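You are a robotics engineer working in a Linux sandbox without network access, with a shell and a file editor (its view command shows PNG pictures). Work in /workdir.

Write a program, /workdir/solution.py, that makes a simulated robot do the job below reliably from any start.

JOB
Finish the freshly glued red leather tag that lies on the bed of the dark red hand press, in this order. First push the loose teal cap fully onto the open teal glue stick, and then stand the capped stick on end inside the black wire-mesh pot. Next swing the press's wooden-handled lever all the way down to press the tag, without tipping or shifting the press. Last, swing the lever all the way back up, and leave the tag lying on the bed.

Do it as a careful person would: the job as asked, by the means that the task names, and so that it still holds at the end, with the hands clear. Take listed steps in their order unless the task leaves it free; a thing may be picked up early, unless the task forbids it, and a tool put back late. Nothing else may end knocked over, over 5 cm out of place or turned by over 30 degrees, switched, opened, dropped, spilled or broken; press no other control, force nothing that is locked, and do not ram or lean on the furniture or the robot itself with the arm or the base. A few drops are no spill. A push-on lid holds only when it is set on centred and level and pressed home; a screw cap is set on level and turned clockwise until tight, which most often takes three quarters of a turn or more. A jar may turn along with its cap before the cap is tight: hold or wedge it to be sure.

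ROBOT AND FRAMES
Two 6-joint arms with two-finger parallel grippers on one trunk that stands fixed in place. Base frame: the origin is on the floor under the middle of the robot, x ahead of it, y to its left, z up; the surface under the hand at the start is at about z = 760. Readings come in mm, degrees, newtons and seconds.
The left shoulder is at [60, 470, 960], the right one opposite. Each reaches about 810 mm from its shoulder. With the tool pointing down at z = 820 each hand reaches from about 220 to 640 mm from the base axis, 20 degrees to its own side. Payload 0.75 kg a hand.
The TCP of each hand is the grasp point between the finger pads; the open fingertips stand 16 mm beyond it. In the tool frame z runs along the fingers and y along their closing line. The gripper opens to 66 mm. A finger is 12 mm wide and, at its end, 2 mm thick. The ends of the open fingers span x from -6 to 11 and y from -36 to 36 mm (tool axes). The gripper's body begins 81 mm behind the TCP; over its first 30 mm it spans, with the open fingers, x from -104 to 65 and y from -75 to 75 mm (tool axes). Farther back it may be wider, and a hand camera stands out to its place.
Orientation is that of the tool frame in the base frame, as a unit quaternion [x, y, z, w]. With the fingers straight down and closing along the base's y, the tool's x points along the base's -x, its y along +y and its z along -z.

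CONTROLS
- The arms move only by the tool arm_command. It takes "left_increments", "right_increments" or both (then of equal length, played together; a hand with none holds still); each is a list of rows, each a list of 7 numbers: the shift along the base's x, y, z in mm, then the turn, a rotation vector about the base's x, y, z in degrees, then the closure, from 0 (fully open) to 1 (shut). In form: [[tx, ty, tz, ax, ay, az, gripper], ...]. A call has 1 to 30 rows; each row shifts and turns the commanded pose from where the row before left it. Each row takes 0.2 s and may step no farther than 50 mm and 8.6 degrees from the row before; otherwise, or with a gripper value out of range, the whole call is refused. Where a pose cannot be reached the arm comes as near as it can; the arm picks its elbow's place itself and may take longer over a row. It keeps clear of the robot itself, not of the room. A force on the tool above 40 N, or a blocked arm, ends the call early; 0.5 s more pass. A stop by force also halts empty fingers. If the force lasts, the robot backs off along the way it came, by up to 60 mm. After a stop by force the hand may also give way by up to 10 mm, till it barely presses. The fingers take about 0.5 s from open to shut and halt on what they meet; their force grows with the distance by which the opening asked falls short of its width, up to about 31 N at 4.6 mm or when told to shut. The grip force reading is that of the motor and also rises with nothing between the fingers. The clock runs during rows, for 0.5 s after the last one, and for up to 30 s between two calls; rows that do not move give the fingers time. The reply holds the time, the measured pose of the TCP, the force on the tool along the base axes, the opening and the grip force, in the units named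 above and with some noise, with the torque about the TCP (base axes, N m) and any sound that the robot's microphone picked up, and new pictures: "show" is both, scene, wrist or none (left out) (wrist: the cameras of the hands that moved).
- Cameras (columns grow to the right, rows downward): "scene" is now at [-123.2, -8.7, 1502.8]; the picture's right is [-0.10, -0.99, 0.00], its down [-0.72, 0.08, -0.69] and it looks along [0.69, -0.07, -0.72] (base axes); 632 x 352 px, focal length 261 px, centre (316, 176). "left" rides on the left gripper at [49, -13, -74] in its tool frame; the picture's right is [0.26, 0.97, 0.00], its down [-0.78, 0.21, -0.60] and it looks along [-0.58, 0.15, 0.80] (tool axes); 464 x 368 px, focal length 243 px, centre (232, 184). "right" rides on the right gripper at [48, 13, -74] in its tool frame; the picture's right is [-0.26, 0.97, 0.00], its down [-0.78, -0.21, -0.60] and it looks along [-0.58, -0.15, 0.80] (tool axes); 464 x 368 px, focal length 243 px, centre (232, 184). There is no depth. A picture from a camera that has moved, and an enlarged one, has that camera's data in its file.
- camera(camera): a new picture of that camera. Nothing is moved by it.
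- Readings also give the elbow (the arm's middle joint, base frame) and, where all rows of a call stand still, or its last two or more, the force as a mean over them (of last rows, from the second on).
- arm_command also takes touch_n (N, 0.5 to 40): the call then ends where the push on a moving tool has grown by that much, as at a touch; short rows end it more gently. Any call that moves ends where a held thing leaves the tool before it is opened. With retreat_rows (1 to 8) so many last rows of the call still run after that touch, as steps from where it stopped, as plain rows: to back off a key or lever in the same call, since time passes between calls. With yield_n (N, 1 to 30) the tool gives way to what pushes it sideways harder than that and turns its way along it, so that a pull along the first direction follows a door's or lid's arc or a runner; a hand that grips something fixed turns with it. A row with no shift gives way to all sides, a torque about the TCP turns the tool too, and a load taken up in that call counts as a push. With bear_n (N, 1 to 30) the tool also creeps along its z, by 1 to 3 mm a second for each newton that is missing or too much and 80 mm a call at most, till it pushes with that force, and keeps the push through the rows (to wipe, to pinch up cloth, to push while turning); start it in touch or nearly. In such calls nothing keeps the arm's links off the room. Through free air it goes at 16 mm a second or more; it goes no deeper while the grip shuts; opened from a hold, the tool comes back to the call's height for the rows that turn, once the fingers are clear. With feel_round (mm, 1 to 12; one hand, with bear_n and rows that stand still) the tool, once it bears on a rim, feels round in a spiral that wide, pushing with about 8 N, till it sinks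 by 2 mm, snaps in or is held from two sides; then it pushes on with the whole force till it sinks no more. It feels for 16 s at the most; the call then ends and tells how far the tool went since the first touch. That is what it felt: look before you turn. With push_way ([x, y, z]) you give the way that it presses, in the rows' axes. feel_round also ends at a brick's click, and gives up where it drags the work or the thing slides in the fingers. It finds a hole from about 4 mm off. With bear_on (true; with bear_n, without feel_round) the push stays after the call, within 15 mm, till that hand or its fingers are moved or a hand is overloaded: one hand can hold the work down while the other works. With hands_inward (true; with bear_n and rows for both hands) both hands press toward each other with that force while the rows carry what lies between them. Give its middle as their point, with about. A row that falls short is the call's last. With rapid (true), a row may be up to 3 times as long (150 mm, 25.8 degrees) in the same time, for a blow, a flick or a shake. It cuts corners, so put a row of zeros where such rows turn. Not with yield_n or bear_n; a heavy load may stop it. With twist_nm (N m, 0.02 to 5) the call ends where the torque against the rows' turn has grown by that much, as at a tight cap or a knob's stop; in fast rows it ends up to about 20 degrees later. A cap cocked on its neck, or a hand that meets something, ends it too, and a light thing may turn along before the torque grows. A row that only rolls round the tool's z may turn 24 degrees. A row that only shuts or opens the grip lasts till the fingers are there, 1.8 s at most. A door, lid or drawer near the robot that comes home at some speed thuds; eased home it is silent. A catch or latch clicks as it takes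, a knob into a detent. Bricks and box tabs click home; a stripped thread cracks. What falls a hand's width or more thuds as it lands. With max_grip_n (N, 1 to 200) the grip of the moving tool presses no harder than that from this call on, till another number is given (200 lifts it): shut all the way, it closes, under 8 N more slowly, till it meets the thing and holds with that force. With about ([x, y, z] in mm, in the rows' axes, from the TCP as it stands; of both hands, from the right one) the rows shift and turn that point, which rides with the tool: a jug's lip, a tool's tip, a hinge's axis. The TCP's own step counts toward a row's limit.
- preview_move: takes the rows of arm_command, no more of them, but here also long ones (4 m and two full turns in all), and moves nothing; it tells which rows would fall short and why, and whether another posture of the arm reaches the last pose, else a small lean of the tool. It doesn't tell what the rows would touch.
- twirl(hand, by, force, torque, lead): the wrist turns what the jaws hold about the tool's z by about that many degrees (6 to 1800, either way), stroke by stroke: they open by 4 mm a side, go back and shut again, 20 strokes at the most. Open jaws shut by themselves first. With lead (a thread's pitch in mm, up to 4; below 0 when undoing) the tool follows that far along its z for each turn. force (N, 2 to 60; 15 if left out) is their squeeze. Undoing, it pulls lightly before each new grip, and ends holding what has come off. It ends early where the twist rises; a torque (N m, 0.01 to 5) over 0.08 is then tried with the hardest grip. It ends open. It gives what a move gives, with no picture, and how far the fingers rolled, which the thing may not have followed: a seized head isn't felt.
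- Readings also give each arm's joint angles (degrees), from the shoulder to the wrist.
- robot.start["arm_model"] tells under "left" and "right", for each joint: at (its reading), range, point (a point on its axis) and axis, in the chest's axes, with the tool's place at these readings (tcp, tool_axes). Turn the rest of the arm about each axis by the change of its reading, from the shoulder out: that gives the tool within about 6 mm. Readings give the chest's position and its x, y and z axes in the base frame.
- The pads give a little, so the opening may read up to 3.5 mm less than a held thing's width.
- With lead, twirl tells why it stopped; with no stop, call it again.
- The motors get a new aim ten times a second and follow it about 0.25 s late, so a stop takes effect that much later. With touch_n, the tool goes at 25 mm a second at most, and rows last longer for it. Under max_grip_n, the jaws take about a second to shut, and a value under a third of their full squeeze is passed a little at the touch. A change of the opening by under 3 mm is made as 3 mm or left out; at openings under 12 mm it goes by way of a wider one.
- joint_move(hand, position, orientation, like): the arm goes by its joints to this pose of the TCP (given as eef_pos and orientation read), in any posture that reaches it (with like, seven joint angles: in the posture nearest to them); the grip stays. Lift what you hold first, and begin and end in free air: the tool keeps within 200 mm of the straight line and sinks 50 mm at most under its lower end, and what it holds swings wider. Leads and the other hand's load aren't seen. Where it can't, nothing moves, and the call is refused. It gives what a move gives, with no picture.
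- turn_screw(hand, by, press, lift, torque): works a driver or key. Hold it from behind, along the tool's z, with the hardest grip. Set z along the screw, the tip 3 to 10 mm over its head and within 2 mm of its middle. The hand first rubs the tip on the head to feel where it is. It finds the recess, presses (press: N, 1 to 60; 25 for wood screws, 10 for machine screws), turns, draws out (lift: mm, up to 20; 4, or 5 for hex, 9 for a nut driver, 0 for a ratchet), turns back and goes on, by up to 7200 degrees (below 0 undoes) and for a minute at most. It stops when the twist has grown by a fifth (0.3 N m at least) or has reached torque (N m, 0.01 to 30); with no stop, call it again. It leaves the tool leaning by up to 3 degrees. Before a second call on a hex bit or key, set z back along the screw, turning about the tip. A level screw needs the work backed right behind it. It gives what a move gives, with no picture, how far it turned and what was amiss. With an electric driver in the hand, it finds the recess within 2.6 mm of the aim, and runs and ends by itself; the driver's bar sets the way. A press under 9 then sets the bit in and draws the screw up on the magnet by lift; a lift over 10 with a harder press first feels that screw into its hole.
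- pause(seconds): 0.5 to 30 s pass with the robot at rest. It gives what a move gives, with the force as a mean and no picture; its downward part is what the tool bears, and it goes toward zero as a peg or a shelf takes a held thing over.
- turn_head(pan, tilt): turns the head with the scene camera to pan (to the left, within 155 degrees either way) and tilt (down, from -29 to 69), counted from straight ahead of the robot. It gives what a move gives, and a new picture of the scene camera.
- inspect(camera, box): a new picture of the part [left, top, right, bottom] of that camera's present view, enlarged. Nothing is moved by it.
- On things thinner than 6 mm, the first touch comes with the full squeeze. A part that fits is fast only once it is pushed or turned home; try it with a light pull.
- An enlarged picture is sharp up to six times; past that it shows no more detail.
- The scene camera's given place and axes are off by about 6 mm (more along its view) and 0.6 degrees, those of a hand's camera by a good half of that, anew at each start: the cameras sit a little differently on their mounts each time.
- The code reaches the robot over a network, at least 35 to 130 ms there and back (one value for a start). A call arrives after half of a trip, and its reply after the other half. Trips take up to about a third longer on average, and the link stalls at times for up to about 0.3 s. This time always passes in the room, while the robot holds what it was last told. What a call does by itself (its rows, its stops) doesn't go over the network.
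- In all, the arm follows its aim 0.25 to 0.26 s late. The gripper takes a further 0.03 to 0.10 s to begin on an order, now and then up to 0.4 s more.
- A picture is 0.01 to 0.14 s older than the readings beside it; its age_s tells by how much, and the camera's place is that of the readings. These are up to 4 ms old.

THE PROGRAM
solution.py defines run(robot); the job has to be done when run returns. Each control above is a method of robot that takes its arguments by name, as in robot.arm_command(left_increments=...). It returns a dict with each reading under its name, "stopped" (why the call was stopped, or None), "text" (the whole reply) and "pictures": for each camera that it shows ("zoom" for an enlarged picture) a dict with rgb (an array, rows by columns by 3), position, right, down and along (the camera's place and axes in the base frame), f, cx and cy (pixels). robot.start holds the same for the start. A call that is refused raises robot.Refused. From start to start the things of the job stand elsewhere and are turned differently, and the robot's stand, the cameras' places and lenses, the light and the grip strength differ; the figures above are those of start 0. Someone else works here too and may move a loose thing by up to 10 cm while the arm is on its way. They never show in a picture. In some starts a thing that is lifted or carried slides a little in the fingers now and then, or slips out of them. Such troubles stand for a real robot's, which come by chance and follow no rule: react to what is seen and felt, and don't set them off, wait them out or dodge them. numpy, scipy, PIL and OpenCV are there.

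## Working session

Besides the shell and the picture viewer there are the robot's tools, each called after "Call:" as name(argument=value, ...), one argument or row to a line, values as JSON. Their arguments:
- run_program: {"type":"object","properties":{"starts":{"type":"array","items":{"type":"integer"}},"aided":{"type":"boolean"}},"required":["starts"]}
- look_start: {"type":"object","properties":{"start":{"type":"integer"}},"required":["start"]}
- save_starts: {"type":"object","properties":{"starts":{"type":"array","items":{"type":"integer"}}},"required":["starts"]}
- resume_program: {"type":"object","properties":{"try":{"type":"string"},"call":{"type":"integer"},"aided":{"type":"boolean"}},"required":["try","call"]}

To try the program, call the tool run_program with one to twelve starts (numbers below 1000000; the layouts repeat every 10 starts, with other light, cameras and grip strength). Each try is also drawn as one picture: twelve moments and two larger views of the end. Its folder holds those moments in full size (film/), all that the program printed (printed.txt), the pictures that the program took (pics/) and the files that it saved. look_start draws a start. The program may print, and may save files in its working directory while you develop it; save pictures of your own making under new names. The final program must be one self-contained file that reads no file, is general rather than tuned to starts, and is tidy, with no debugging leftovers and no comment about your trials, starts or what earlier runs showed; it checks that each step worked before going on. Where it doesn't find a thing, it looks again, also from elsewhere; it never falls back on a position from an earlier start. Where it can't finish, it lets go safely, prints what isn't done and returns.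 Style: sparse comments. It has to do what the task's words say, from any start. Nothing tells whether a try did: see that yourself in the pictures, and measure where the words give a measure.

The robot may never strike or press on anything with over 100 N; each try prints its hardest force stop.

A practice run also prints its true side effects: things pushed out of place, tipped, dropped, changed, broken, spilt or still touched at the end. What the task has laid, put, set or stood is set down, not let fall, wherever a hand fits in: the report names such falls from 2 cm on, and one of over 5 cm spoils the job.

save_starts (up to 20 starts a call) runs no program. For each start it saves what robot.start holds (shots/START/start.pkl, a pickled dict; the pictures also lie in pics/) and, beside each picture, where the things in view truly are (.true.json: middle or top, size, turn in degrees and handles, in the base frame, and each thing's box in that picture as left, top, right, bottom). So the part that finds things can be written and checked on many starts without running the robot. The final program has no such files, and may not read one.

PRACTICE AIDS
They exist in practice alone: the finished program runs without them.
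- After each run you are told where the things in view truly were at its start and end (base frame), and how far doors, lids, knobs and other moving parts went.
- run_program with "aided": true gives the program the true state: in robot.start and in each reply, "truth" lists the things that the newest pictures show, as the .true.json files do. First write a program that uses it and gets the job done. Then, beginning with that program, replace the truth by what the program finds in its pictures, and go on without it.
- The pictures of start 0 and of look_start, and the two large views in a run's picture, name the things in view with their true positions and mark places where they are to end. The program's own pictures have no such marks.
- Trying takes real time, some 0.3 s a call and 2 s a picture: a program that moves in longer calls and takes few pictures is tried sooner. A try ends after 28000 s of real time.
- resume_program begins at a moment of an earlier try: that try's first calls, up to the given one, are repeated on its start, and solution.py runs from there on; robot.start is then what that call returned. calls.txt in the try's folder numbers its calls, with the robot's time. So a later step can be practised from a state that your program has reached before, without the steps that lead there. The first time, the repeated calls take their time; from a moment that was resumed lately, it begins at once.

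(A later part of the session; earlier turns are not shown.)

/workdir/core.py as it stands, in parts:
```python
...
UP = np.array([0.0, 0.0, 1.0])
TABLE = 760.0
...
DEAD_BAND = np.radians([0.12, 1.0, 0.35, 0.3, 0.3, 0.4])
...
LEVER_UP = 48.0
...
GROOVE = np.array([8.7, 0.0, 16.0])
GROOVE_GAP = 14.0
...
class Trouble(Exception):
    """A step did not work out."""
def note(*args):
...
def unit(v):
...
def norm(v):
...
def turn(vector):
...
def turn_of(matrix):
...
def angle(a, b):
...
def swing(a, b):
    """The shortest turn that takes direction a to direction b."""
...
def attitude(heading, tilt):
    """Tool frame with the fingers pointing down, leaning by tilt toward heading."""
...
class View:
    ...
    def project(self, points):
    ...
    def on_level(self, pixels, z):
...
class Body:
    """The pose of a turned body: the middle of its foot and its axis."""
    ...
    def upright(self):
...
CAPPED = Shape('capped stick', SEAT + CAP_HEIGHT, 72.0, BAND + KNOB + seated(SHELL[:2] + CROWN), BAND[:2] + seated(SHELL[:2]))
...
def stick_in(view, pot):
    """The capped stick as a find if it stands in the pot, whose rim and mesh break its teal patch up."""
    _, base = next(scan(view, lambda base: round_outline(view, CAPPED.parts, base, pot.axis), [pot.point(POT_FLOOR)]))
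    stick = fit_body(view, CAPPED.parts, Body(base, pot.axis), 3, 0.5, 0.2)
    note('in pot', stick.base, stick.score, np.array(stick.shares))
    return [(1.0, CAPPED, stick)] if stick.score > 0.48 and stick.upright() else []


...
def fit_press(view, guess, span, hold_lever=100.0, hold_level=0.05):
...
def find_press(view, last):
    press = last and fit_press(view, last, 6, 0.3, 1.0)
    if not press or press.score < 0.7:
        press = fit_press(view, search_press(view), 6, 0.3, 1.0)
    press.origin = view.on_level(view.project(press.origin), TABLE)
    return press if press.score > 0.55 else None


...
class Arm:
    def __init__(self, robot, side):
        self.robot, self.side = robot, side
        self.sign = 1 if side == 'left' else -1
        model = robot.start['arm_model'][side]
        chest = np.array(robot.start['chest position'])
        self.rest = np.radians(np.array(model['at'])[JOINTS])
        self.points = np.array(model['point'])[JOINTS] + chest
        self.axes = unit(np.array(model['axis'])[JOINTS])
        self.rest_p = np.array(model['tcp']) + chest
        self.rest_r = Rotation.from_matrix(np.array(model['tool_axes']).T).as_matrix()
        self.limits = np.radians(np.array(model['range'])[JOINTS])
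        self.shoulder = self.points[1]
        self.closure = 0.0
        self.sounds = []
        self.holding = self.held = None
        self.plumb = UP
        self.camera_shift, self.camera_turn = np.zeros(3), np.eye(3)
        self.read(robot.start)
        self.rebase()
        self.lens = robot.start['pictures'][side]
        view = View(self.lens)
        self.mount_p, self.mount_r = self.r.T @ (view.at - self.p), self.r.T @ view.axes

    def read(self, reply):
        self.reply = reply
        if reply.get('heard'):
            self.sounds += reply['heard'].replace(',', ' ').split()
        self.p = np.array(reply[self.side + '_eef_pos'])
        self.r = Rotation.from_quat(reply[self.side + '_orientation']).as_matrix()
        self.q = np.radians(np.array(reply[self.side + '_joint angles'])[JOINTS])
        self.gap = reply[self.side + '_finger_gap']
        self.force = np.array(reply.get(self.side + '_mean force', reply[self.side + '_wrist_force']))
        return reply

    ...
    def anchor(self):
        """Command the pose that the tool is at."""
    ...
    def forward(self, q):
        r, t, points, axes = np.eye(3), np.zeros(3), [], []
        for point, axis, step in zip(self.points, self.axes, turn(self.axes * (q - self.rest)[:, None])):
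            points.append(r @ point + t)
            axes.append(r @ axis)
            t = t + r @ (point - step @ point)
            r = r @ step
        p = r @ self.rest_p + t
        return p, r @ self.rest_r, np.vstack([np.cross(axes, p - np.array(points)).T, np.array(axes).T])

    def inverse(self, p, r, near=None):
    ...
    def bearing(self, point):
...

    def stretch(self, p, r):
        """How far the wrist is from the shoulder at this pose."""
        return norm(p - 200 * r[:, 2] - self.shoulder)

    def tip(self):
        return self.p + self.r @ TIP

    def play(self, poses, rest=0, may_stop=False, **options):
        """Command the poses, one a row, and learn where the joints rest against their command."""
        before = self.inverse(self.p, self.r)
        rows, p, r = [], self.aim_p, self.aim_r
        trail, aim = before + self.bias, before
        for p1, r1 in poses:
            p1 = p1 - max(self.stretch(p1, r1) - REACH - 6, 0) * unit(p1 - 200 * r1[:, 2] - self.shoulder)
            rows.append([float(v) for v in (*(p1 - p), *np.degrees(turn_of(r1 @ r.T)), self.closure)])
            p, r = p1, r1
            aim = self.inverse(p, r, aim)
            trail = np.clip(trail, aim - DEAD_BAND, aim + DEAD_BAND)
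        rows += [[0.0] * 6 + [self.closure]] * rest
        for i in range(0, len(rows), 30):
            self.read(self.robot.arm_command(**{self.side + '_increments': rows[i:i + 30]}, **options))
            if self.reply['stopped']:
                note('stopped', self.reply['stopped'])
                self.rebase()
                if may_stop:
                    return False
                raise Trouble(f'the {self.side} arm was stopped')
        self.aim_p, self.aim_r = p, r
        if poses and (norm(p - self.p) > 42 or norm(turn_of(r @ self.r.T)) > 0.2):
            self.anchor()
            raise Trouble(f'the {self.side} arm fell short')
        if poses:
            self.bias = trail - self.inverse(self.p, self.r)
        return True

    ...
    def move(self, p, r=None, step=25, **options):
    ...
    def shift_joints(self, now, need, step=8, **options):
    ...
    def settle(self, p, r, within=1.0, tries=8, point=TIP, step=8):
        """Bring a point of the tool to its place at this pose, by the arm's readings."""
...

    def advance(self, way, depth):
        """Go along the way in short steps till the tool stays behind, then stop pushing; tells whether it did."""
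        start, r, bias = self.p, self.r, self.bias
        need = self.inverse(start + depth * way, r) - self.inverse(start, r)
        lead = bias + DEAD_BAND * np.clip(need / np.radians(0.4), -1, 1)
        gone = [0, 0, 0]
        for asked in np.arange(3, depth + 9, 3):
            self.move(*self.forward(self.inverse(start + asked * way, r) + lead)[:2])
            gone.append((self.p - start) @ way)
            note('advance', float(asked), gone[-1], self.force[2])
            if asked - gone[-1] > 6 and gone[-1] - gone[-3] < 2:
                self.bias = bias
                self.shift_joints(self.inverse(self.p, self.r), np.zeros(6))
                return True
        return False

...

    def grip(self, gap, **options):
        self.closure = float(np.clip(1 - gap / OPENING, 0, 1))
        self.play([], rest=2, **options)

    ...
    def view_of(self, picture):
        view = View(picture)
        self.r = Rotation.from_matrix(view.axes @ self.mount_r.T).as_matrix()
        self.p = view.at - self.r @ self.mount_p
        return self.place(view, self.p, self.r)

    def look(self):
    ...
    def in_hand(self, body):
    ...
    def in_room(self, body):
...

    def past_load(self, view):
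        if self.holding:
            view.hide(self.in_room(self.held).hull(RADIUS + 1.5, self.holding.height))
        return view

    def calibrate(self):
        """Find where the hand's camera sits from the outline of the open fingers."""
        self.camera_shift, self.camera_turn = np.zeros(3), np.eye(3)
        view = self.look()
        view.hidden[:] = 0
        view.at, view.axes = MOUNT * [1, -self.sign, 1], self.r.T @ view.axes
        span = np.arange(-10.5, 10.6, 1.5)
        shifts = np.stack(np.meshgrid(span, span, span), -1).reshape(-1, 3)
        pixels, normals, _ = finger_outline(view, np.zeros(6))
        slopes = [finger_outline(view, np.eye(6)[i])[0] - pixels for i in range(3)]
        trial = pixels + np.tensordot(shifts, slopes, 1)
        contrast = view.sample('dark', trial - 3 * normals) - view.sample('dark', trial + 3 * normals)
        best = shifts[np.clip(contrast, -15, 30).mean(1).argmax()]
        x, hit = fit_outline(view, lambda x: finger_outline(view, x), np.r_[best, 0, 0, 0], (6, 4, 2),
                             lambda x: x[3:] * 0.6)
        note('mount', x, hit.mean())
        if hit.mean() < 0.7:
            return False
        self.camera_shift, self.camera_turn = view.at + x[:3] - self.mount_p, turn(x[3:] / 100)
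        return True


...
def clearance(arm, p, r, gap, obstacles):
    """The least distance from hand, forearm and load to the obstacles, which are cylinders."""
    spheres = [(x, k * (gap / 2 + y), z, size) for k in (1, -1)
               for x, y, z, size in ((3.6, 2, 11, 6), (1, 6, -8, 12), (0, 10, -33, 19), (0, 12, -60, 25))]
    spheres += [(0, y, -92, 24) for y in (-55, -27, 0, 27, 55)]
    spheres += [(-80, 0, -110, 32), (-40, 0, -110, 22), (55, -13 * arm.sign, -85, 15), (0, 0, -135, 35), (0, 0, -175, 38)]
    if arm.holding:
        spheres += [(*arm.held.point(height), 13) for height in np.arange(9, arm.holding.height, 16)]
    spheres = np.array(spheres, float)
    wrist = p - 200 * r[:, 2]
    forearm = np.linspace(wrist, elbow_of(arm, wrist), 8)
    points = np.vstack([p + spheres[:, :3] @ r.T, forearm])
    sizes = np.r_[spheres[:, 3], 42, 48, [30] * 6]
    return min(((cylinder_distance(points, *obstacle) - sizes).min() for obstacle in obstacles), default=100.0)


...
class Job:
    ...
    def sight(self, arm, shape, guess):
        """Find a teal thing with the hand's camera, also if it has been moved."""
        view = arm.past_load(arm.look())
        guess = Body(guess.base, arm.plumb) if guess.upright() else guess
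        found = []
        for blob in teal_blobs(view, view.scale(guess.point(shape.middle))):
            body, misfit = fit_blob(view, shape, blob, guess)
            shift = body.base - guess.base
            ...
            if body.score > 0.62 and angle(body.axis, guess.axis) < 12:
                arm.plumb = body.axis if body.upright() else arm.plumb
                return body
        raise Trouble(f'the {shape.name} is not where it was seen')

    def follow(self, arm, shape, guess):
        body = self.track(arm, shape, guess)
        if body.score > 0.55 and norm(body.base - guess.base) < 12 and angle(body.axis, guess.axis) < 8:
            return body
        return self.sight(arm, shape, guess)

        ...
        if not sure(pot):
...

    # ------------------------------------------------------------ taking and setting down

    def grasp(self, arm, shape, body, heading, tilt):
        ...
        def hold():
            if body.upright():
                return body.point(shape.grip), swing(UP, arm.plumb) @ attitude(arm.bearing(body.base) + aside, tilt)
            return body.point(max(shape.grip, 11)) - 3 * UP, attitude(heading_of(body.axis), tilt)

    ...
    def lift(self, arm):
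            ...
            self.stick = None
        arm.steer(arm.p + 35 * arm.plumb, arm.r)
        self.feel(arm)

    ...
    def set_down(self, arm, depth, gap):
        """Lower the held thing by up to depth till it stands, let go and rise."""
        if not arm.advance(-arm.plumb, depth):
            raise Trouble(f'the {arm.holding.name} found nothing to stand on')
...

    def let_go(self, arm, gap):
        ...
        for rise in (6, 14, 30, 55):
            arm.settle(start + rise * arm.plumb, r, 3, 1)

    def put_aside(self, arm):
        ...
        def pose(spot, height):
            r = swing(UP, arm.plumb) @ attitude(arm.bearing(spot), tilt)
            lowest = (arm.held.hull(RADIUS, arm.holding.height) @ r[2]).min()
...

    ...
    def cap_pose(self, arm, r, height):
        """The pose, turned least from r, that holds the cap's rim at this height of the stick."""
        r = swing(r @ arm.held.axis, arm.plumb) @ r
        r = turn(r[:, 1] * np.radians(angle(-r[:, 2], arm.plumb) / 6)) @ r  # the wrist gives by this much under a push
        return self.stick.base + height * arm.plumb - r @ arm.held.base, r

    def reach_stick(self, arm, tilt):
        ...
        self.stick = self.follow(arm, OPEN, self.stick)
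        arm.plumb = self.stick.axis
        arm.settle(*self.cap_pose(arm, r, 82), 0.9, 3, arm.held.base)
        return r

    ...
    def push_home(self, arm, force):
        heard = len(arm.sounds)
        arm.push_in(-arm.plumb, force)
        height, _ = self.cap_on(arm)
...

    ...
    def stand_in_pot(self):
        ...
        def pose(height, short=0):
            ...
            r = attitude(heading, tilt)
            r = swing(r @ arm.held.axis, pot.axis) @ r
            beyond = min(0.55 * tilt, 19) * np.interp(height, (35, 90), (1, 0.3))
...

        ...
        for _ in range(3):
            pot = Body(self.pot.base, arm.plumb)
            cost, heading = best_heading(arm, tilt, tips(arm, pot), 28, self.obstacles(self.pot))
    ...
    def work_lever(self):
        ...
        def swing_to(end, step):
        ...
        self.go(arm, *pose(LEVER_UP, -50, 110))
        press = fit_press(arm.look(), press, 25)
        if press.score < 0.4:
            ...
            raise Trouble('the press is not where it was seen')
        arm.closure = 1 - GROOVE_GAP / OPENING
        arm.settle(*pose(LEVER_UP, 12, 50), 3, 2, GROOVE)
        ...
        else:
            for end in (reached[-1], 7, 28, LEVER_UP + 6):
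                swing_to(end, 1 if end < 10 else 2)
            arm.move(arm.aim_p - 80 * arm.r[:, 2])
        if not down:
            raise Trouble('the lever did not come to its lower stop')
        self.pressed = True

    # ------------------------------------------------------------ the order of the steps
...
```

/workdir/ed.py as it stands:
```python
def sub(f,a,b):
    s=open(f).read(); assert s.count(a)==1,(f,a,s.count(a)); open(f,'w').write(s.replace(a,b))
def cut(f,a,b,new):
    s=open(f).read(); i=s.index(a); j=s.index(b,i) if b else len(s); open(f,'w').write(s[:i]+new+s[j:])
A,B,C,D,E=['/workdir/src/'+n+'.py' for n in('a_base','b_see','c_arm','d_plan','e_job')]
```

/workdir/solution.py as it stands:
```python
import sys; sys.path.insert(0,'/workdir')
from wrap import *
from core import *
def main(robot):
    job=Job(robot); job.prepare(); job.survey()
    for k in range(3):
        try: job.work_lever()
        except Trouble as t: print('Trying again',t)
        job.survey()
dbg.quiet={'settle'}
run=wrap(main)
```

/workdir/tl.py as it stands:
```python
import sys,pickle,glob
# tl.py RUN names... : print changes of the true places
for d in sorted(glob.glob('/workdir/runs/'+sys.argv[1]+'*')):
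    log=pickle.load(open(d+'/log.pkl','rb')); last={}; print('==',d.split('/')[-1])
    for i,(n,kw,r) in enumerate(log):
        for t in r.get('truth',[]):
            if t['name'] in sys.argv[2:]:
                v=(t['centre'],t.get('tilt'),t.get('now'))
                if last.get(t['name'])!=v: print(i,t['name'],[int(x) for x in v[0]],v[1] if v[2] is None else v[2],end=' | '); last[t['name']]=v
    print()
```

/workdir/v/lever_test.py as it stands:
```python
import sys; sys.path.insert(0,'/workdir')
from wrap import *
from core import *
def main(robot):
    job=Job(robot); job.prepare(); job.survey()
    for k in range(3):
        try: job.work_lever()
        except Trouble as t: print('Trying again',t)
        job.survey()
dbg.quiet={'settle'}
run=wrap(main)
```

Call:
run_program(
  starts=[38,34],
  aided=true,
)

```text
start 38: the program ran to its end; ended at 189 s after 94 calls; force stops 0; side effects: none; picture: runs/030_start38/film.png
truly, at the start (base frame, mm): glue stick middle [353.0, -113.0, 797.0], turned 70.0 degrees; tool pot middle [454.0, -46.0, 809.0], turned 67.0 degrees; press lever middle [491.0, 100.0, 902.0], turned to -48.0 degrees (shut -48.0, open 1.0); glue cap middle [430.0, -150.0, 770.0], turned -90.0 degrees; red leather blank middle [498.0, 100.0, 791.0], turned -90.0 degrees; embossing press middle [467.0, 100.0, 792.0], turned -90.0 degrees; torn envelope middle [547.0, -190.0, 782.0], turned -90.0 degrees; purple gem jar middle [542.0, -247.0, 782.0], turned -90.0 degrees; topaz gem jar middle [562.0, -247.0, 782.0], turned -90.0 degrees
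truly, at the end (base frame, mm): glue stick middle [353.0, -113.0, 797.0], turned 70.0 degrees; tool pot middle [454.0, -46.0, 809.0], turned 67.0 degrees; press lever middle [491.0, 100.0, 902.0], turned to -48.0 degrees (shut -48.0, open 1.0); microfibre cloth middle [387.0, 483.0, 763.0], its own corners [[265.0, 609.0, 763.0], [260.0, 370.0, 764.0], [502.0, 363.0, 763.0], [506.0, 601.0, 763.0]], 100% lying open; glue cap middle [430.0, -150.0, 770.0], turned -90.0 degrees; eyelet pot lid middle [549.0, -411.0, 788.0], turned -90.0 degrees; purple gem jar middle [542.0, -247.0, 782.0], turned -90.0 degrees; gold star snap box middle [557.0, -355.0, 773.0], turned -91.0 degrees; ribbon slide middle [557.0, -302.0, 763.0], turned -90.0 degrees; red leather blank middle [498.0, 100.0, 791.0], turned -90.0 degrees
truly, parts that move: press lever turns from -48 (shut) to 1 (open) degrees: -48 at the start, -48 to 0.3 on the way, -48 at the end

start 34: the program ran to its end; ended at 176 s after 95 calls; force stops 0; side effects: none; picture: runs/030_start34/film.png
truly, at the start (base frame, mm): glue stick middle [372.0, -107.0, 797.0], turned -122.0 degrees; tool pot middle [509.0, -94.0, 809.0], turned 0.0 degrees; press lever middle [491.0, 50.0, 902.0], turned to -48.0 degrees (shut -48.0, open 1.0); glue cap middle [430.0, -200.0, 770.0], turned -90.0 degrees; red leather blank middle [498.0, 50.0, 791.0], turned -90.0 degrees; embossing press middle [467.0, 50.0, 792.0], turned -90.0 degrees; torn envelope middle [547.0, -240.0, 782.0], turned -90.0 degrees; purple gem jar middle [542.0, -297.0, 782.0], turned -90.0 degrees; topaz gem jar middle [562.0, -297.0, 782.0], turned -90.0 degrees; amber gem jar middle [582.0, -297.0, 782.0], turned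 -90.0 degrees; ribbon slide middle [557.0, -352.0, 763.0], turned -90.0 degrees; mauve gem jar middle [602.0, -297.0, 782.0], turned -90.0 degrees
truly, at the end (base frame, mm): glue stick middle [372.0, -107.0, 797.0], turned -122.0 degrees; tool pot middle [509.0, -94.0, 809.0], turned 0.0 degrees; press lever middle [491.0, 50.0, 902.0], turned to -48.0 degrees (shut -48.0, open 1.0); microfibre cloth middle [387.0, 433.0, 763.0], its own corners [[265.0, 559.0, 763.0], [260.0, 320.0, 764.0], [502.0, 313.0, 763.0], [506.0, 551.0, 763.0]], 100% lying open; glue cap middle [430.0, -200.0, 770.0], turned -90.0 degrees; purple gem jar middle [542.0, -297.0, 782.0], turned -90.0 degrees; torn envelope middle [547.0, -240.0, 782.0], turned -90.0 degrees; topaz gem jar middle [562.0, -297.0, 782.0], turned -90.0 degrees; gold star snap box middle [557.0, -405.0, 773.0], turned -91.0 degrees; ribbon slide middle [557.0, -352.0, 763.0], turned -90.0 degrees; brad box middle [549.0, -238.0, 767.0], turned -90.0 degrees
truly, parts that move: press lever turns from -48 (shut) to 1 (open) degrees: -48 at the start, -48 to 0.3 on the way, -48 at the end
```

```bash
cd /workdir && for s in 38 34; do grep -E '\] (lever|lean)|Trying|stopped' runs/030_start$s/notes.txt | awk '{if($2=="lever") printf "%s>%s y%s fz%s | ", $3,$4,$5,$NF; else printf "\n%s ",$0}'; echo; grep -E '\] press' runs/030_start$s/notes.txt | awk '{printf "%s/%s ", $(NF-2),$NF}'; python3 tl.py 030_start$s 'embossing press' | cut -c1-300; done; python3 v/t6.py 030_start34 left 7 36 | cut -c1-100
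```

```text
[8] lean 6.0 567.59 44>45.42 y3.99 fz4.84] | 32>34.17 y2.5 fz3.37] | 18>19.88 y-0.96 fz2.08] | 7>8.71 y-0.18 fz6.64] | 1>4.43 y1.11 fz8.47] | -2>1.64 y1.32 fz8.93] | -5>-0.42 y0.7 fz16.68] | -8>-3.97 y4.8 fz14.93] | -11>-4.01 y3.96 fz24.28] | -4.01>-1.8 y5.58 fz-5.87] | 7>7.55 y7.57 fz-9.32] | 28>30.52 y12.14 fz-6.18] | 54.0>54.37 y-3.58 fz-8.28] | 
[36] lean 6.0 567.59 44>45.52 y1.44 fz4.81] | 32>34.43 y1.66 fz2.95] | 18>20.07 y-0.74 fz2.29] | 7>10.58 y-1.6 fz7.91] | 1>4.37 y1.38 fz8.82] | -2>1.4 y2.38 fz] | -5>-1.31 y3.73 fz10.18] | -8>-3.37 y3.9 fz] | -11>-3.45 y3.25 fz29.13] | -3.45>-0.82 y5.16 fz-5.26] | 7>8.28 y7.39 fz-8.35] | 28>30.79 y11.15 fz-5.44] | 54.0>54.46 y-2.56 fz-7.96] | 
[67] lean 6.0 567.72 44>45.52 y2.91 fz4.49] | 32>34.4 y1.57 fz3.34] | 18>19.91 y0.71 fz2.23] | 7>10.09 y-0.51 fz7.87] | 1>4.68 y1.04 fz9.15] | -2>1.39 y1.57 fz8.92] | -5>-0.19 y1.37 fz13.24] | -8>-3.45 y4.77 fz14.11] | -11>-3.54 y3.93 fz25.03] | -3.54>-1.01 y5.63 fz-6.89] | 7>8.35 y8.0 fz] | 28>30.33 y12.4 fz-5.44] | 54.0>54.49 y-2.35 fz-7.72] | 
0.87/1.0 0.67/0.12 0.76/0.94 0.83/1.0 0.69/0.19 0.73/0.88 0.85/1.0 0.69/0.19 0.72/0.88 0.85/1.0 == 030_start38
0 embossing press [467, 100, 792] 0 | 

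[8] lean 15.0 568.77 44>45.39 y2.63 fz3.92] | 32>33.74 y1.7 fz2.52] | 18>19.59 y1.47 fz0.81] | 7>9.27 y1.91 fz5.52] | 1>4.85 y2.47 fz8.11] | -2>1.29 y2.03 fz6.89] | -5>-0.31 y1.43 fz12.81] | -8>-0.56 y1.0 fz21.18] | 
[27] stopped stopped in row 7 (left hand): the held thing left the tool; the commanded pose is now the measured one -0.56>0.15 y2.57 fz-0.6] | 7>6.56 y3.75 fz-6.09] | 28>28.35 y4.47 fz-1.78] | 54.0>53.78 y2.56 fz-6.28] | 
[36] lean 15.0 568.94 44>46.09 y3.2 fz3.88] | 32>34.71 y4.02 fz2.48] | 18>20.13 y1.83 fz0.98] | 7>9.68 y2.48 fz5.64] | 1>5.73 y2.26 fz8.47] | -2>2.73 y1.68 fz8.38] | -5>-0.35 y1.49 fz9.16] | -8>-0.59 y1.29 fz] | 
[57] stopped stopped in row 5 (left hand): the held thing left the tool; the commanded pose is now the measured one -0.59>0.54 y1.27 fz2.3] | 7>6.75 y1.78 fz-6.39] | 28>28.36 y4.53 fz-1.43] | 54.0>53.48 y2.26 fz] | 
[66] lean 15.0 569.04 44>45.07 y1.55 fz3.22] | 32>33.82 y4.28 fz2.81] | 18>19.68 y1.58 fz0.86] | 7>8.93 y3.52 fz] | 1>5.22 y3.06 fz7.64] | -2>2.66 y2.67 fz] | -5>-0.58 y1.52 fz10.32] | -8>-0.74 y1.16 fz19.43] | 
[86] stopped stopped in row 4 (left hand): the held thing left the tool; the commanded pose is now the measured one -0.74>0.57 y2.72 fz0.7] | 7>8.44 y1.41 fz-4.51] | 28>28.06 y2.66 fz-1.36] | 54.0>53.59 y2.41 fz-6.29] | 
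0.89/1.0 0.83/0.62 0.86/0.94 0.88/1.0 0.87/0.69 0.82/0.75 0.87/1.0 0.86/0.62 0.86/0.94 0.87/1.0 == 030_start34
0 embossing press [467, 50, 792] 0 | 
9 15 p [ 433.3  102.8 1041.2] lag [ 3.1 -5.  -2.7] [ 0.4 -0.2  0.3] maxstretch 535 [43.8, 19.8, 0.0,
11 7 p [ 459.4   71.9 1015.7] lag [ 1.  -3.3 -2.2] [ 0.5 -0.  -0.2] maxstretch 563 [44.0, 30.5, 0.0,
12 1 p [ 462.1   72.3 1016.2] lag [ 1.6  0.9 15.5] [-0.8 -1.2  0.1] maxstretch 563 [43.9, 30.5, 0.0,
13 1 p [ 461.3   74.  1014.2] lag [-1.   0.8 14.5] [-0.5 -1.2 -0.1] maxstretch 560 [43.8, 30.4, 0.0,
15 4 p [ 477.8   72.2 1023.4] lag [ 2.5 -2.4 -1.6] [ 0.3 -0.2 -0.2] maxstretch 577 [42.6, 34.3, 0.0,
16 8 p [486.   60.8 969.8] lag [ 2.4 -5.3 -1.6] [ 0.3 -0.1 -0.2] maxstretch 583 [43.0, 40.9, 0.0, 46
17 1 p [490.7  56.4 964.8] lag [-0.  -1.  22.2] [-1.2 -1.8  0. ] maxstretch 572 [43.0, 39.4, 0.0, 50
18 1 p [488.2  58.6 972.2] lag [-2.1 -1.1 21. ] [-0.7 -1.3 -0.2] maxstretch 570 [43.0, 38.0, 0.0, 51
19 6 p [472.4  58.9 965.9] lag [-2.7 -2.2 17.2] [-0.5 -1.2 -0.4] maxstretch 566 [44.2, 34.4, 0.0, 59
20 9 p [445.2  58.2 946.4] lag [-1.3 -2.2 15.3] [-0.6 -0.9 -0.3] maxstretch 552 [46.5, 30.4, 0.0, 69
21 10 p [419.4  58.3 915.1] lag [ 0.5 -2.5 11.9] [-0.3 -0.6 -0.1] maxstretch 527 [48.6, 28.5, 0.0, 7
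22 8 p [405.4  59.  889.1] lag [-0.1 -1.8 -5.9] [ 0.9  0.6 -0.1] maxstretch 502 [50.0, 28.4, 0.0, 84
23 15 p [401.1  59.7 877.2] lag [ -1.   -2.1 -10.3] [ 1.   0.6 -0.1] maxstretch 488 [50.3, 28.7, 0.0
24 9 p [398.   59.3 867.5] lag [ 0.1 -1.7 -8.9] [ 0.9  0.6 -0. ] maxstretch 482 [50.5, 29.4, 0.0, 87
25 9 p [397.8  58.8 862.8] lag [ -1.1  -0.8 -12.6] [ 1.1  0.9 -0.1] maxstretch 479 [50.6, 29.6, 0.0,
26 9 p [398.4  58.5 861.9] lag [ -2.6   0.3 -20.2] [ 1.5  1.4 -0. ] maxstretch 476 [50.6, 29.5, 0.0,
27 11 p [397.3  59.9 864.3] lag [0. 0. 0.] [0. 0. 0.] maxstretch 481 [50.5, 29.4, 0.0, 88.3, 0.2, 43
28 9 p [403.7  60.8 881.5] lag [ 3.1  0.7 12. ] [-0.6 -0.6 -0.1] maxstretch 485 [49.7, 28.9, 0.0, 85
29 13 p [437.4  60.9 932.7] lag [-1.2  0.9 -7.6] [ 0.5  0.8 -0.1] maxstretch 519 [46.8, 30.0, 0.0, 7
30 16 p [496.9  58.4 970.1] lag [-0.6  1.7 -3.7] [ 0.3  0.3 -0. ] maxstretch 574 [42.3, 40.4, 0.0, 4
31 4 p [ 485.3   75.3 1018.2] lag [-4.2  4.1 24.4] [-1.5 -1.6  0. ] maxstretch 583 [41.8, 38.4, 0.0,
32 17 p [ 267.2  324.5 1105.6] lag [-7.2  5.5 -5.6] [ 0.9 -0.4 -0.3] maxstretch 570 [34.4, -19.5, 0.
```

View /workdir/runs/030_start34/film.png

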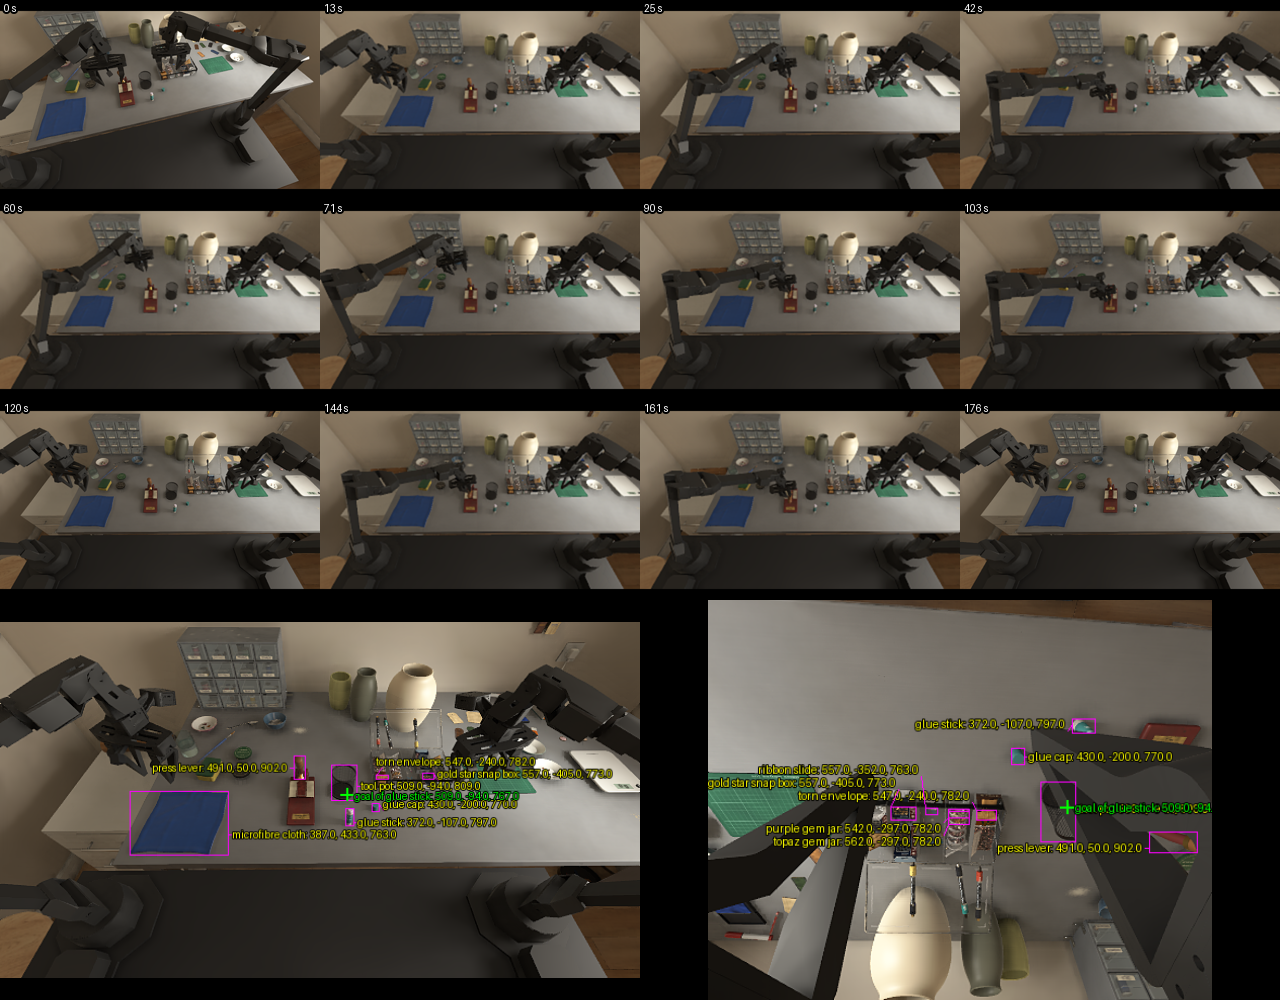

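```bash
cd /workdir && cp -r src v/src_before_twist && python3 - <<'E'
from ed import *
sub(C,"        self.plumb = UP\n","        self.twist = np.eye(3)\n")
sub(C,"        self.r = Rotation.from_quat(reply[self.side + '_orientation']).as_matrix()\n","        self.r = Rotation.from_quat(reply[self.side + '_orientation']).as_matrix() @ self.twist\n")
sub(C,"        return p, r @ self.rest_r, np","        return p, r @ self.rest_r @ self.twist, np")
cut(C,"    def stretch(self, p, r):","    def tip(self):",'''    def wrist(self, p, r):
        return p - 200 * r @ self.twist[2]

    def stretch(self, p, r):
        return norm(self.wrist(p, r) - self.shoulder)

''')
sub(C,"unit(p1 - 200 * r1[:, 2] - self.shoulder)","unit(self.wrist(p1, r1) - self.shoulder)")
cut(C,"    def advance(self, way, depth):","    def grip(self",'''    def lower(self, depth):
        """Go down in short steps till the tool stays behind, then stop pushing; tells whether it did."""
        start, r, bias = self.p, self.r, self.bias
        need = self.inverse(start - depth * UP, r) - self.inverse(start, r)
        lead = bias + DEAD_BAND * np.clip(need / np.radians(0.4), -1, 1)
        gone = [0, 0, 0]
        for asked in np.arange(3, depth + 9, 3):
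            self.move(*self.forward(self.inverse(start - asked * UP, r) + lead)[:2])
            gone.append(start[2] - self.p[2])
            note('advance', float(asked), gone[-1], self.force[2])
            if asked - gone[-1] > 6 and gone[-1] - gone[-3] < 2:
                self.bias = bias
                self.shift_joints(self.inverse(self.p, self.r), np.zeros(6))
                return True
        return False

    def push_in(self, force):
        """Feel round for a seat below, push down onto it, and take the load off again."""
        if self.play([], rest=3, may_stop=True, bear_n=force, feel_round=2.5, push_way=[0, 0, -1]):
            self.anchor()

''')
sub(C,"""        self.r = Rotation.from_matrix(view.axes @ self.mount_r.T).as_matrix()
        self.p = view.at - self.r @ self.mount_p
""","""        r = Rotation.from_matrix(view.axes @ self.mount_r.T).as_matrix()
        self.p, self.r = view.at - r @ self.mount_p, r @ self.twist
""")
sub(C,"    def past_load(self, view):",'''    def correct(self, rotation):
        """The tool is truly turned by this much from where it is read."""
        change = self.r.T @ rotation @ self.r
        self.twist, self.r, self.aim_r = (Rotation.from_matrix(r @ change).as_matrix() for r in (self.twist, self.r, self.aim_r))
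        note('twist', np.degrees(turn_of(self.twist)))

    def level_by(self, body):
        """Correct the tool's attitude by a thing seen standing; gives that thing's corrected pose."""
        if not body.upright():
            return body
        relative = self.in_hand(body)
        self.correct(swing(body.axis, UP))
        return self.in_room(relative)

    def past_load(self, view):''')
sub(D,"""    wrist = p - 200 * r[:, 2]
    forearm = np.linspace""","""    wrist = arm.wrist(p, r)
    forearm = np.linspace""")
sub(D,"""    wrist = p - 200 * r[:, 2]
    forearm = unit""","""    wrist = arm.wrist(p, r)
    forearm = unit""")
sub(E,"        guess = Body(guess.base, arm.plumb) if guess.upright() else guess\n","")
sub(E,"""                arm.plumb = body.axis if body.upright() else arm.plumb
                return body
""","""                return arm.level_by(body)
""")
sub(E,"""and angle(body.axis, guess.axis) < 8:
            return body
""","""and angle(body.axis, guess.axis) < 8:
            return arm.level_by(body)
""")
sub(E,"swing(UP, arm.plumb) @ attitude(arm.bearing(body.base) + aside, tilt)","attitude(arm.bearing(body.base) + aside, tilt)")
sub(E,"            arm.plumb = body.axis if body.upright() else arm.plumb\n","")
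sub(E,"arm.p + 35 * arm.plumb","arm.p + 35 * UP")
sub(E,"arm.advance(-arm.plumb, depth)","arm.lower(depth)")
sub(E,"start + rise * arm.plumb","start + rise * UP")
sub(E,"swing(UP, arm.plumb) @ attitude(arm.bearing(spot), tilt)","attitude(arm.bearing(spot), tilt)")
sub(E,"""        r = swing(r @ arm.held.axis, arm.plumb) @ r
        r = turn(r[:, 1] * np.radians(angle(-r[:, 2], arm.plumb) / 6)) @ r  # the wrist gives by this much under a push
        return self.stick.base + height * arm.plumb - r @ arm.held.base, r
""","""        r = swing(r @ arm.held.axis, UP) @ r
        r = turn(r[:, 1] * np.radians(angle(-r[:, 2], UP) / 6)) @ r  # the wrist gives by this much under a push
        return self.stick.base + height * UP - r @ arm.held.base, r
""")
sub(E,"        arm.plumb = self.stick.axis\n        arm.settle(*self.cap_pose(arm, r, 82)","        arm.settle(*self.cap_pose(arm, r, 82)")
sub(E,"                arm.plumb = self.stick.axis\n","                self.stick = arm.level_by(self.stick)\n")
sub(E,"arm.push_in(-arm.plumb, force)","arm.push_in(force)")
sub(E,"pot = Body(self.pot.base, arm.plumb)","pot = Body(self.pot.base, UP)")
sub(E,"r = swing(r @ arm.held.axis, pot.axis) @ r","r = swing(r @ arm.held.axis, UP) @ r")
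cut(E,"        press = fit_press(arm.look(), press, 25)","        arm.closure = 1 - GROOVE_GAP","""        press = self.follow_press(arm, press, 25)
        arm.settle(*pose(LEVER_UP, -10, 60), 2, 3, GROOVE)
        press = self.follow_press(arm, press, 10)
        if press.handle < 0.4:
            raise Trouble('the handle is not where it was seen')
""")
sub(E,"    # ------------------------------------------------------------ taking and",'''    def follow_press(self, arm, guess, span):
        """Find the press with the hand's camera, and correct the tool's attitude by it."""
        press = fit_press(arm.look(), guess, span)
        rotation = guess.axes @ press.axes.T
        if press.score < 0.4 or norm(turn_of(rotation)) > np.radians(9):
            raise Trouble('the press is not where it was seen')
        arm.correct(rotation)
        press.origin, press.axes = arm.p + rotation @ (press.origin - arm.p), guess.axes
        return press

    # ------------------------------------------------------------ taking and''')
sub(E,"""            for end in (reached[-1], 7, 28, LEVER_UP + 6):
                swing_to(end, 1 if end < 10 else 2)
            arm.move(arm.aim_p - 80 * arm.r[:, 2])
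        if not down:
            raise Trouble('the lever did not come to its lower stop')
        self.pressed = True
""","""            for end in (reached[-1], 7, 28, LEVER_UP + 6):
                swing_to(end, 1 if end < 10 else 2)
            self.pressed = down
            arm.move(arm.aim_p - 80 * arm.r[:, 2])
        if not down:
            raise Trouble('the lever did not come to its lower stop')
""")
sub(B,"""    press.origin = view.on_level(view.project(press.origin), TABLE)
""","""    press.origin = view.on_level(view.project(press.origin), TABLE)
    press.axes = swing(press.axes[:, 2], UP) @ press.axes
""")
sub(B,"return [(1.0, CAPPED, stick)] if","return [(1.0, CAPPED, Body(stick.base, UP))] if")
E
python3 build.py; grep -n plumb core.py; cp v/lever_test.py solution.py; sed -i 's/range(3)/range(2)/' solution.py
```

```text
1386 lines
```

Call:
run_program(
  starts=[38,30],
  aided=true,
)

```text
start 38: the program ran to its end; ended at 126 s after 67 calls; force stops 0; side effects: none; picture: runs/031_start38/film.png
truly, at the start (base frame, mm): glue stick middle [353.0, -113.0, 797.0], turned 70.0 degrees; tool pot middle [454.0, -46.0, 809.0], turned 67.0 degrees; press lever middle [491.0, 100.0, 902.0], turned to -48.0 degrees (shut -48.0, open 1.0); glue cap middle [430.0, -150.0, 770.0], turned -90.0 degrees; red leather blank middle [498.0, 100.0, 791.0], turned -90.0 degrees; embossing press middle [467.0, 100.0, 792.0], turned -90.0 degrees; torn envelope middle [547.0, -190.0, 782.0], turned -90.0 degrees; purple gem jar middle [542.0, -247.0, 782.0], turned -90.0 degrees; topaz gem jar middle [562.0, -247.0, 782.0], turned -90.0 degrees
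truly, at the end (base frame, mm): glue stick middle [353.0, -113.0, 797.0], turned 70.0 degrees; tool pot middle [454.0, -46.0, 809.0], turned 67.0 degrees; press lever middle [491.0, 100.0, 902.0], turned to -48.0 degrees (shut -48.0, open 1.0); microfibre cloth middle [387.0, 483.0, 763.0], its own corners [[265.0, 609.0, 763.0], [260.0, 370.0, 764.0], [502.0, 363.0, 763.0], [506.0, 601.0, 763.0]], 100% lying open; glue cap middle [430.0, -150.0, 770.0], turned -90.0 degrees; eyelet pot lid middle [549.0, -411.0, 788.0], turned -90.0 degrees; purple gem jar middle [542.0, -247.0, 782.0], turned -90.0 degrees; gold star snap box middle [557.0, -355.0, 773.0], turned -91.0 degrees; ribbon slide middle [557.0, -302.0, 763.0], turned -90.0 degrees
truly, parts that move: press lever turns from -48 (shut) to 1 (open) degrees: -48 at the start, -48 to 0.3 on the way, -48 at the end

start 30: the program ran to its end; ended at 126 s after 65 calls; force stops 0; side effects: none; picture: runs/031_start30/film.png
truly, at the start (base frame, mm): glue stick middle [470.0, -64.0, 797.0], turned 147.0 degrees; tool pot middle [571.0, -29.0, 809.0], turned 40.0 degrees; press lever middle [491.0, 100.0, 902.0], turned to -48.0 degrees (shut -48.0, open 1.0); glue cap middle [430.0, -150.0, 770.0], turned -90.0 degrees; red leather blank middle [498.0, 100.0, 791.0], turned -90.0 degrees; embossing press middle [467.0, 100.0, 792.0], turned -90.0 degrees
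truly, at the end (base frame, mm): glue stick middle [470.0, -64.0, 797.0], turned 147.0 degrees; tool pot middle [571.0, -29.0, 809.0], turned 40.0 degrees; press lever middle [491.0, 100.0, 902.0], turned to -48.0 degrees (shut -48.0, open 1.0); microfibre cloth middle [387.0, 483.0, 763.0], its own corners [[265.0, 609.0, 763.0], [260.0, 370.0, 764.0], [502.0, 363.0, 763.0], [506.0, 602.0, 763.0]], 100% lying open; glue cap middle [430.0, -150.0, 770.0], turned -90.0 degrees; eyelet pot lid middle [549.0, -411.0, 788.0], turned -90.0 degrees; purple gem jar middle [542.0, -247.0, 782.0], turned -90.0 degrees; gold star snap box middle [557.0, -355.0, 773.0], turned -91.0 degrees
truly, parts that move: press lever turns from -48 (shut) to 1 (open) degrees: -48 at the start, -48 to 0.3 on the way, -48 at the end
```

```bash
cd /workdir && cat > lv.sh <<'E'
#!/bin/bash
for d in /workdir/runs/$1*; do grep -E '\] (lever|lean)|Trying' $d/notes.txt | awk '{if($2=="lever") printf "%s>%s y%s | ", $3,$4,$5; else printf "\n%s ",$0}'; done; echo
E
chmod +x lv.sh; ./lv.sh 031; grep twist runs/031*/notes.txt | cut -d: -f2; python3 build.py dev
```

```text
[8] lean 0.0 570.56 44>45.36 y0.48 | 32>34.22 y-0.05 | 18>19.84 y-1.13 | 7>9.75 y-1.76 | 1>4.18 y-1.88 | -2>1.25 y-1.91 | -5>-0.59 y-2.46 | -8>-0.64 y-2.61 | -0.64>0.27 y-1.12 | 7>7.0 y4.09 | 28>27.89 y2.43 | 54.0>53.25 y0.3 | 
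[36] lean 0.0 561.52 44>44.8 y1.19 | 32>33.34 y0.54 | 18>19.69 y1.75 | 7>8.96 y0.77 | 1>3.91 y0.24 | -2>1.05 y0.16 | -5>-0.69 y-2.91 | -8>-0.7 y-3.13 | -0.7>0.06 y-0.43 | 7>8.32 y-2.11 | 28>27.75 y0.13 | 54.0>53.28 y0.01 | 
[8] lean 6.0 567.31 44>45.72 y1.93 | 32>34.61 y0.43 | 18>20.19 y0.13 | 7>10.9 y-0.14 | 1>4.53 y-0.55 | -2>1.89 y-0.54 | -5>-0.02 y-1.1 | -8>-0.36 y-1.82 | -0.36>0.13 y0.46 | 7>6.91 y4.96 | 28>27.91 y4.65 | 54.0>53.69 y1.77 | 
[38] lean 6.0 571.6 44>45.36 y1.78 | 32>33.62 y1.68 | 18>20.02 y0.62 | 7>9.56 y1.3 | 1>4.76 y0.78 | -2>1.85 y0.93 | -5>-0.25 y-0.24 | -8>-0.72 y-1.55 | -0.72>0.11 y1.6 | 7>7.67 y-0.11 | 28>27.37 y1.1 | 54.0>53.19 y2.62 | 
[10] twist [-1.34  2.73  0.88]
[12] twist [-1.2   2.44  1.03]
[38] twist [-1.4   2.66  0.78]
[41] twist [-1.13  2.53  0.99]
[10] twist [ 1.92  1.88 -2.11]
[14] twist [ 3.67  1.48 -2.34]
[40] twist [ 3.64  2.41 -1.86]
[43] twist [ 3.68  1.68 -2.14]
1386 lines
```

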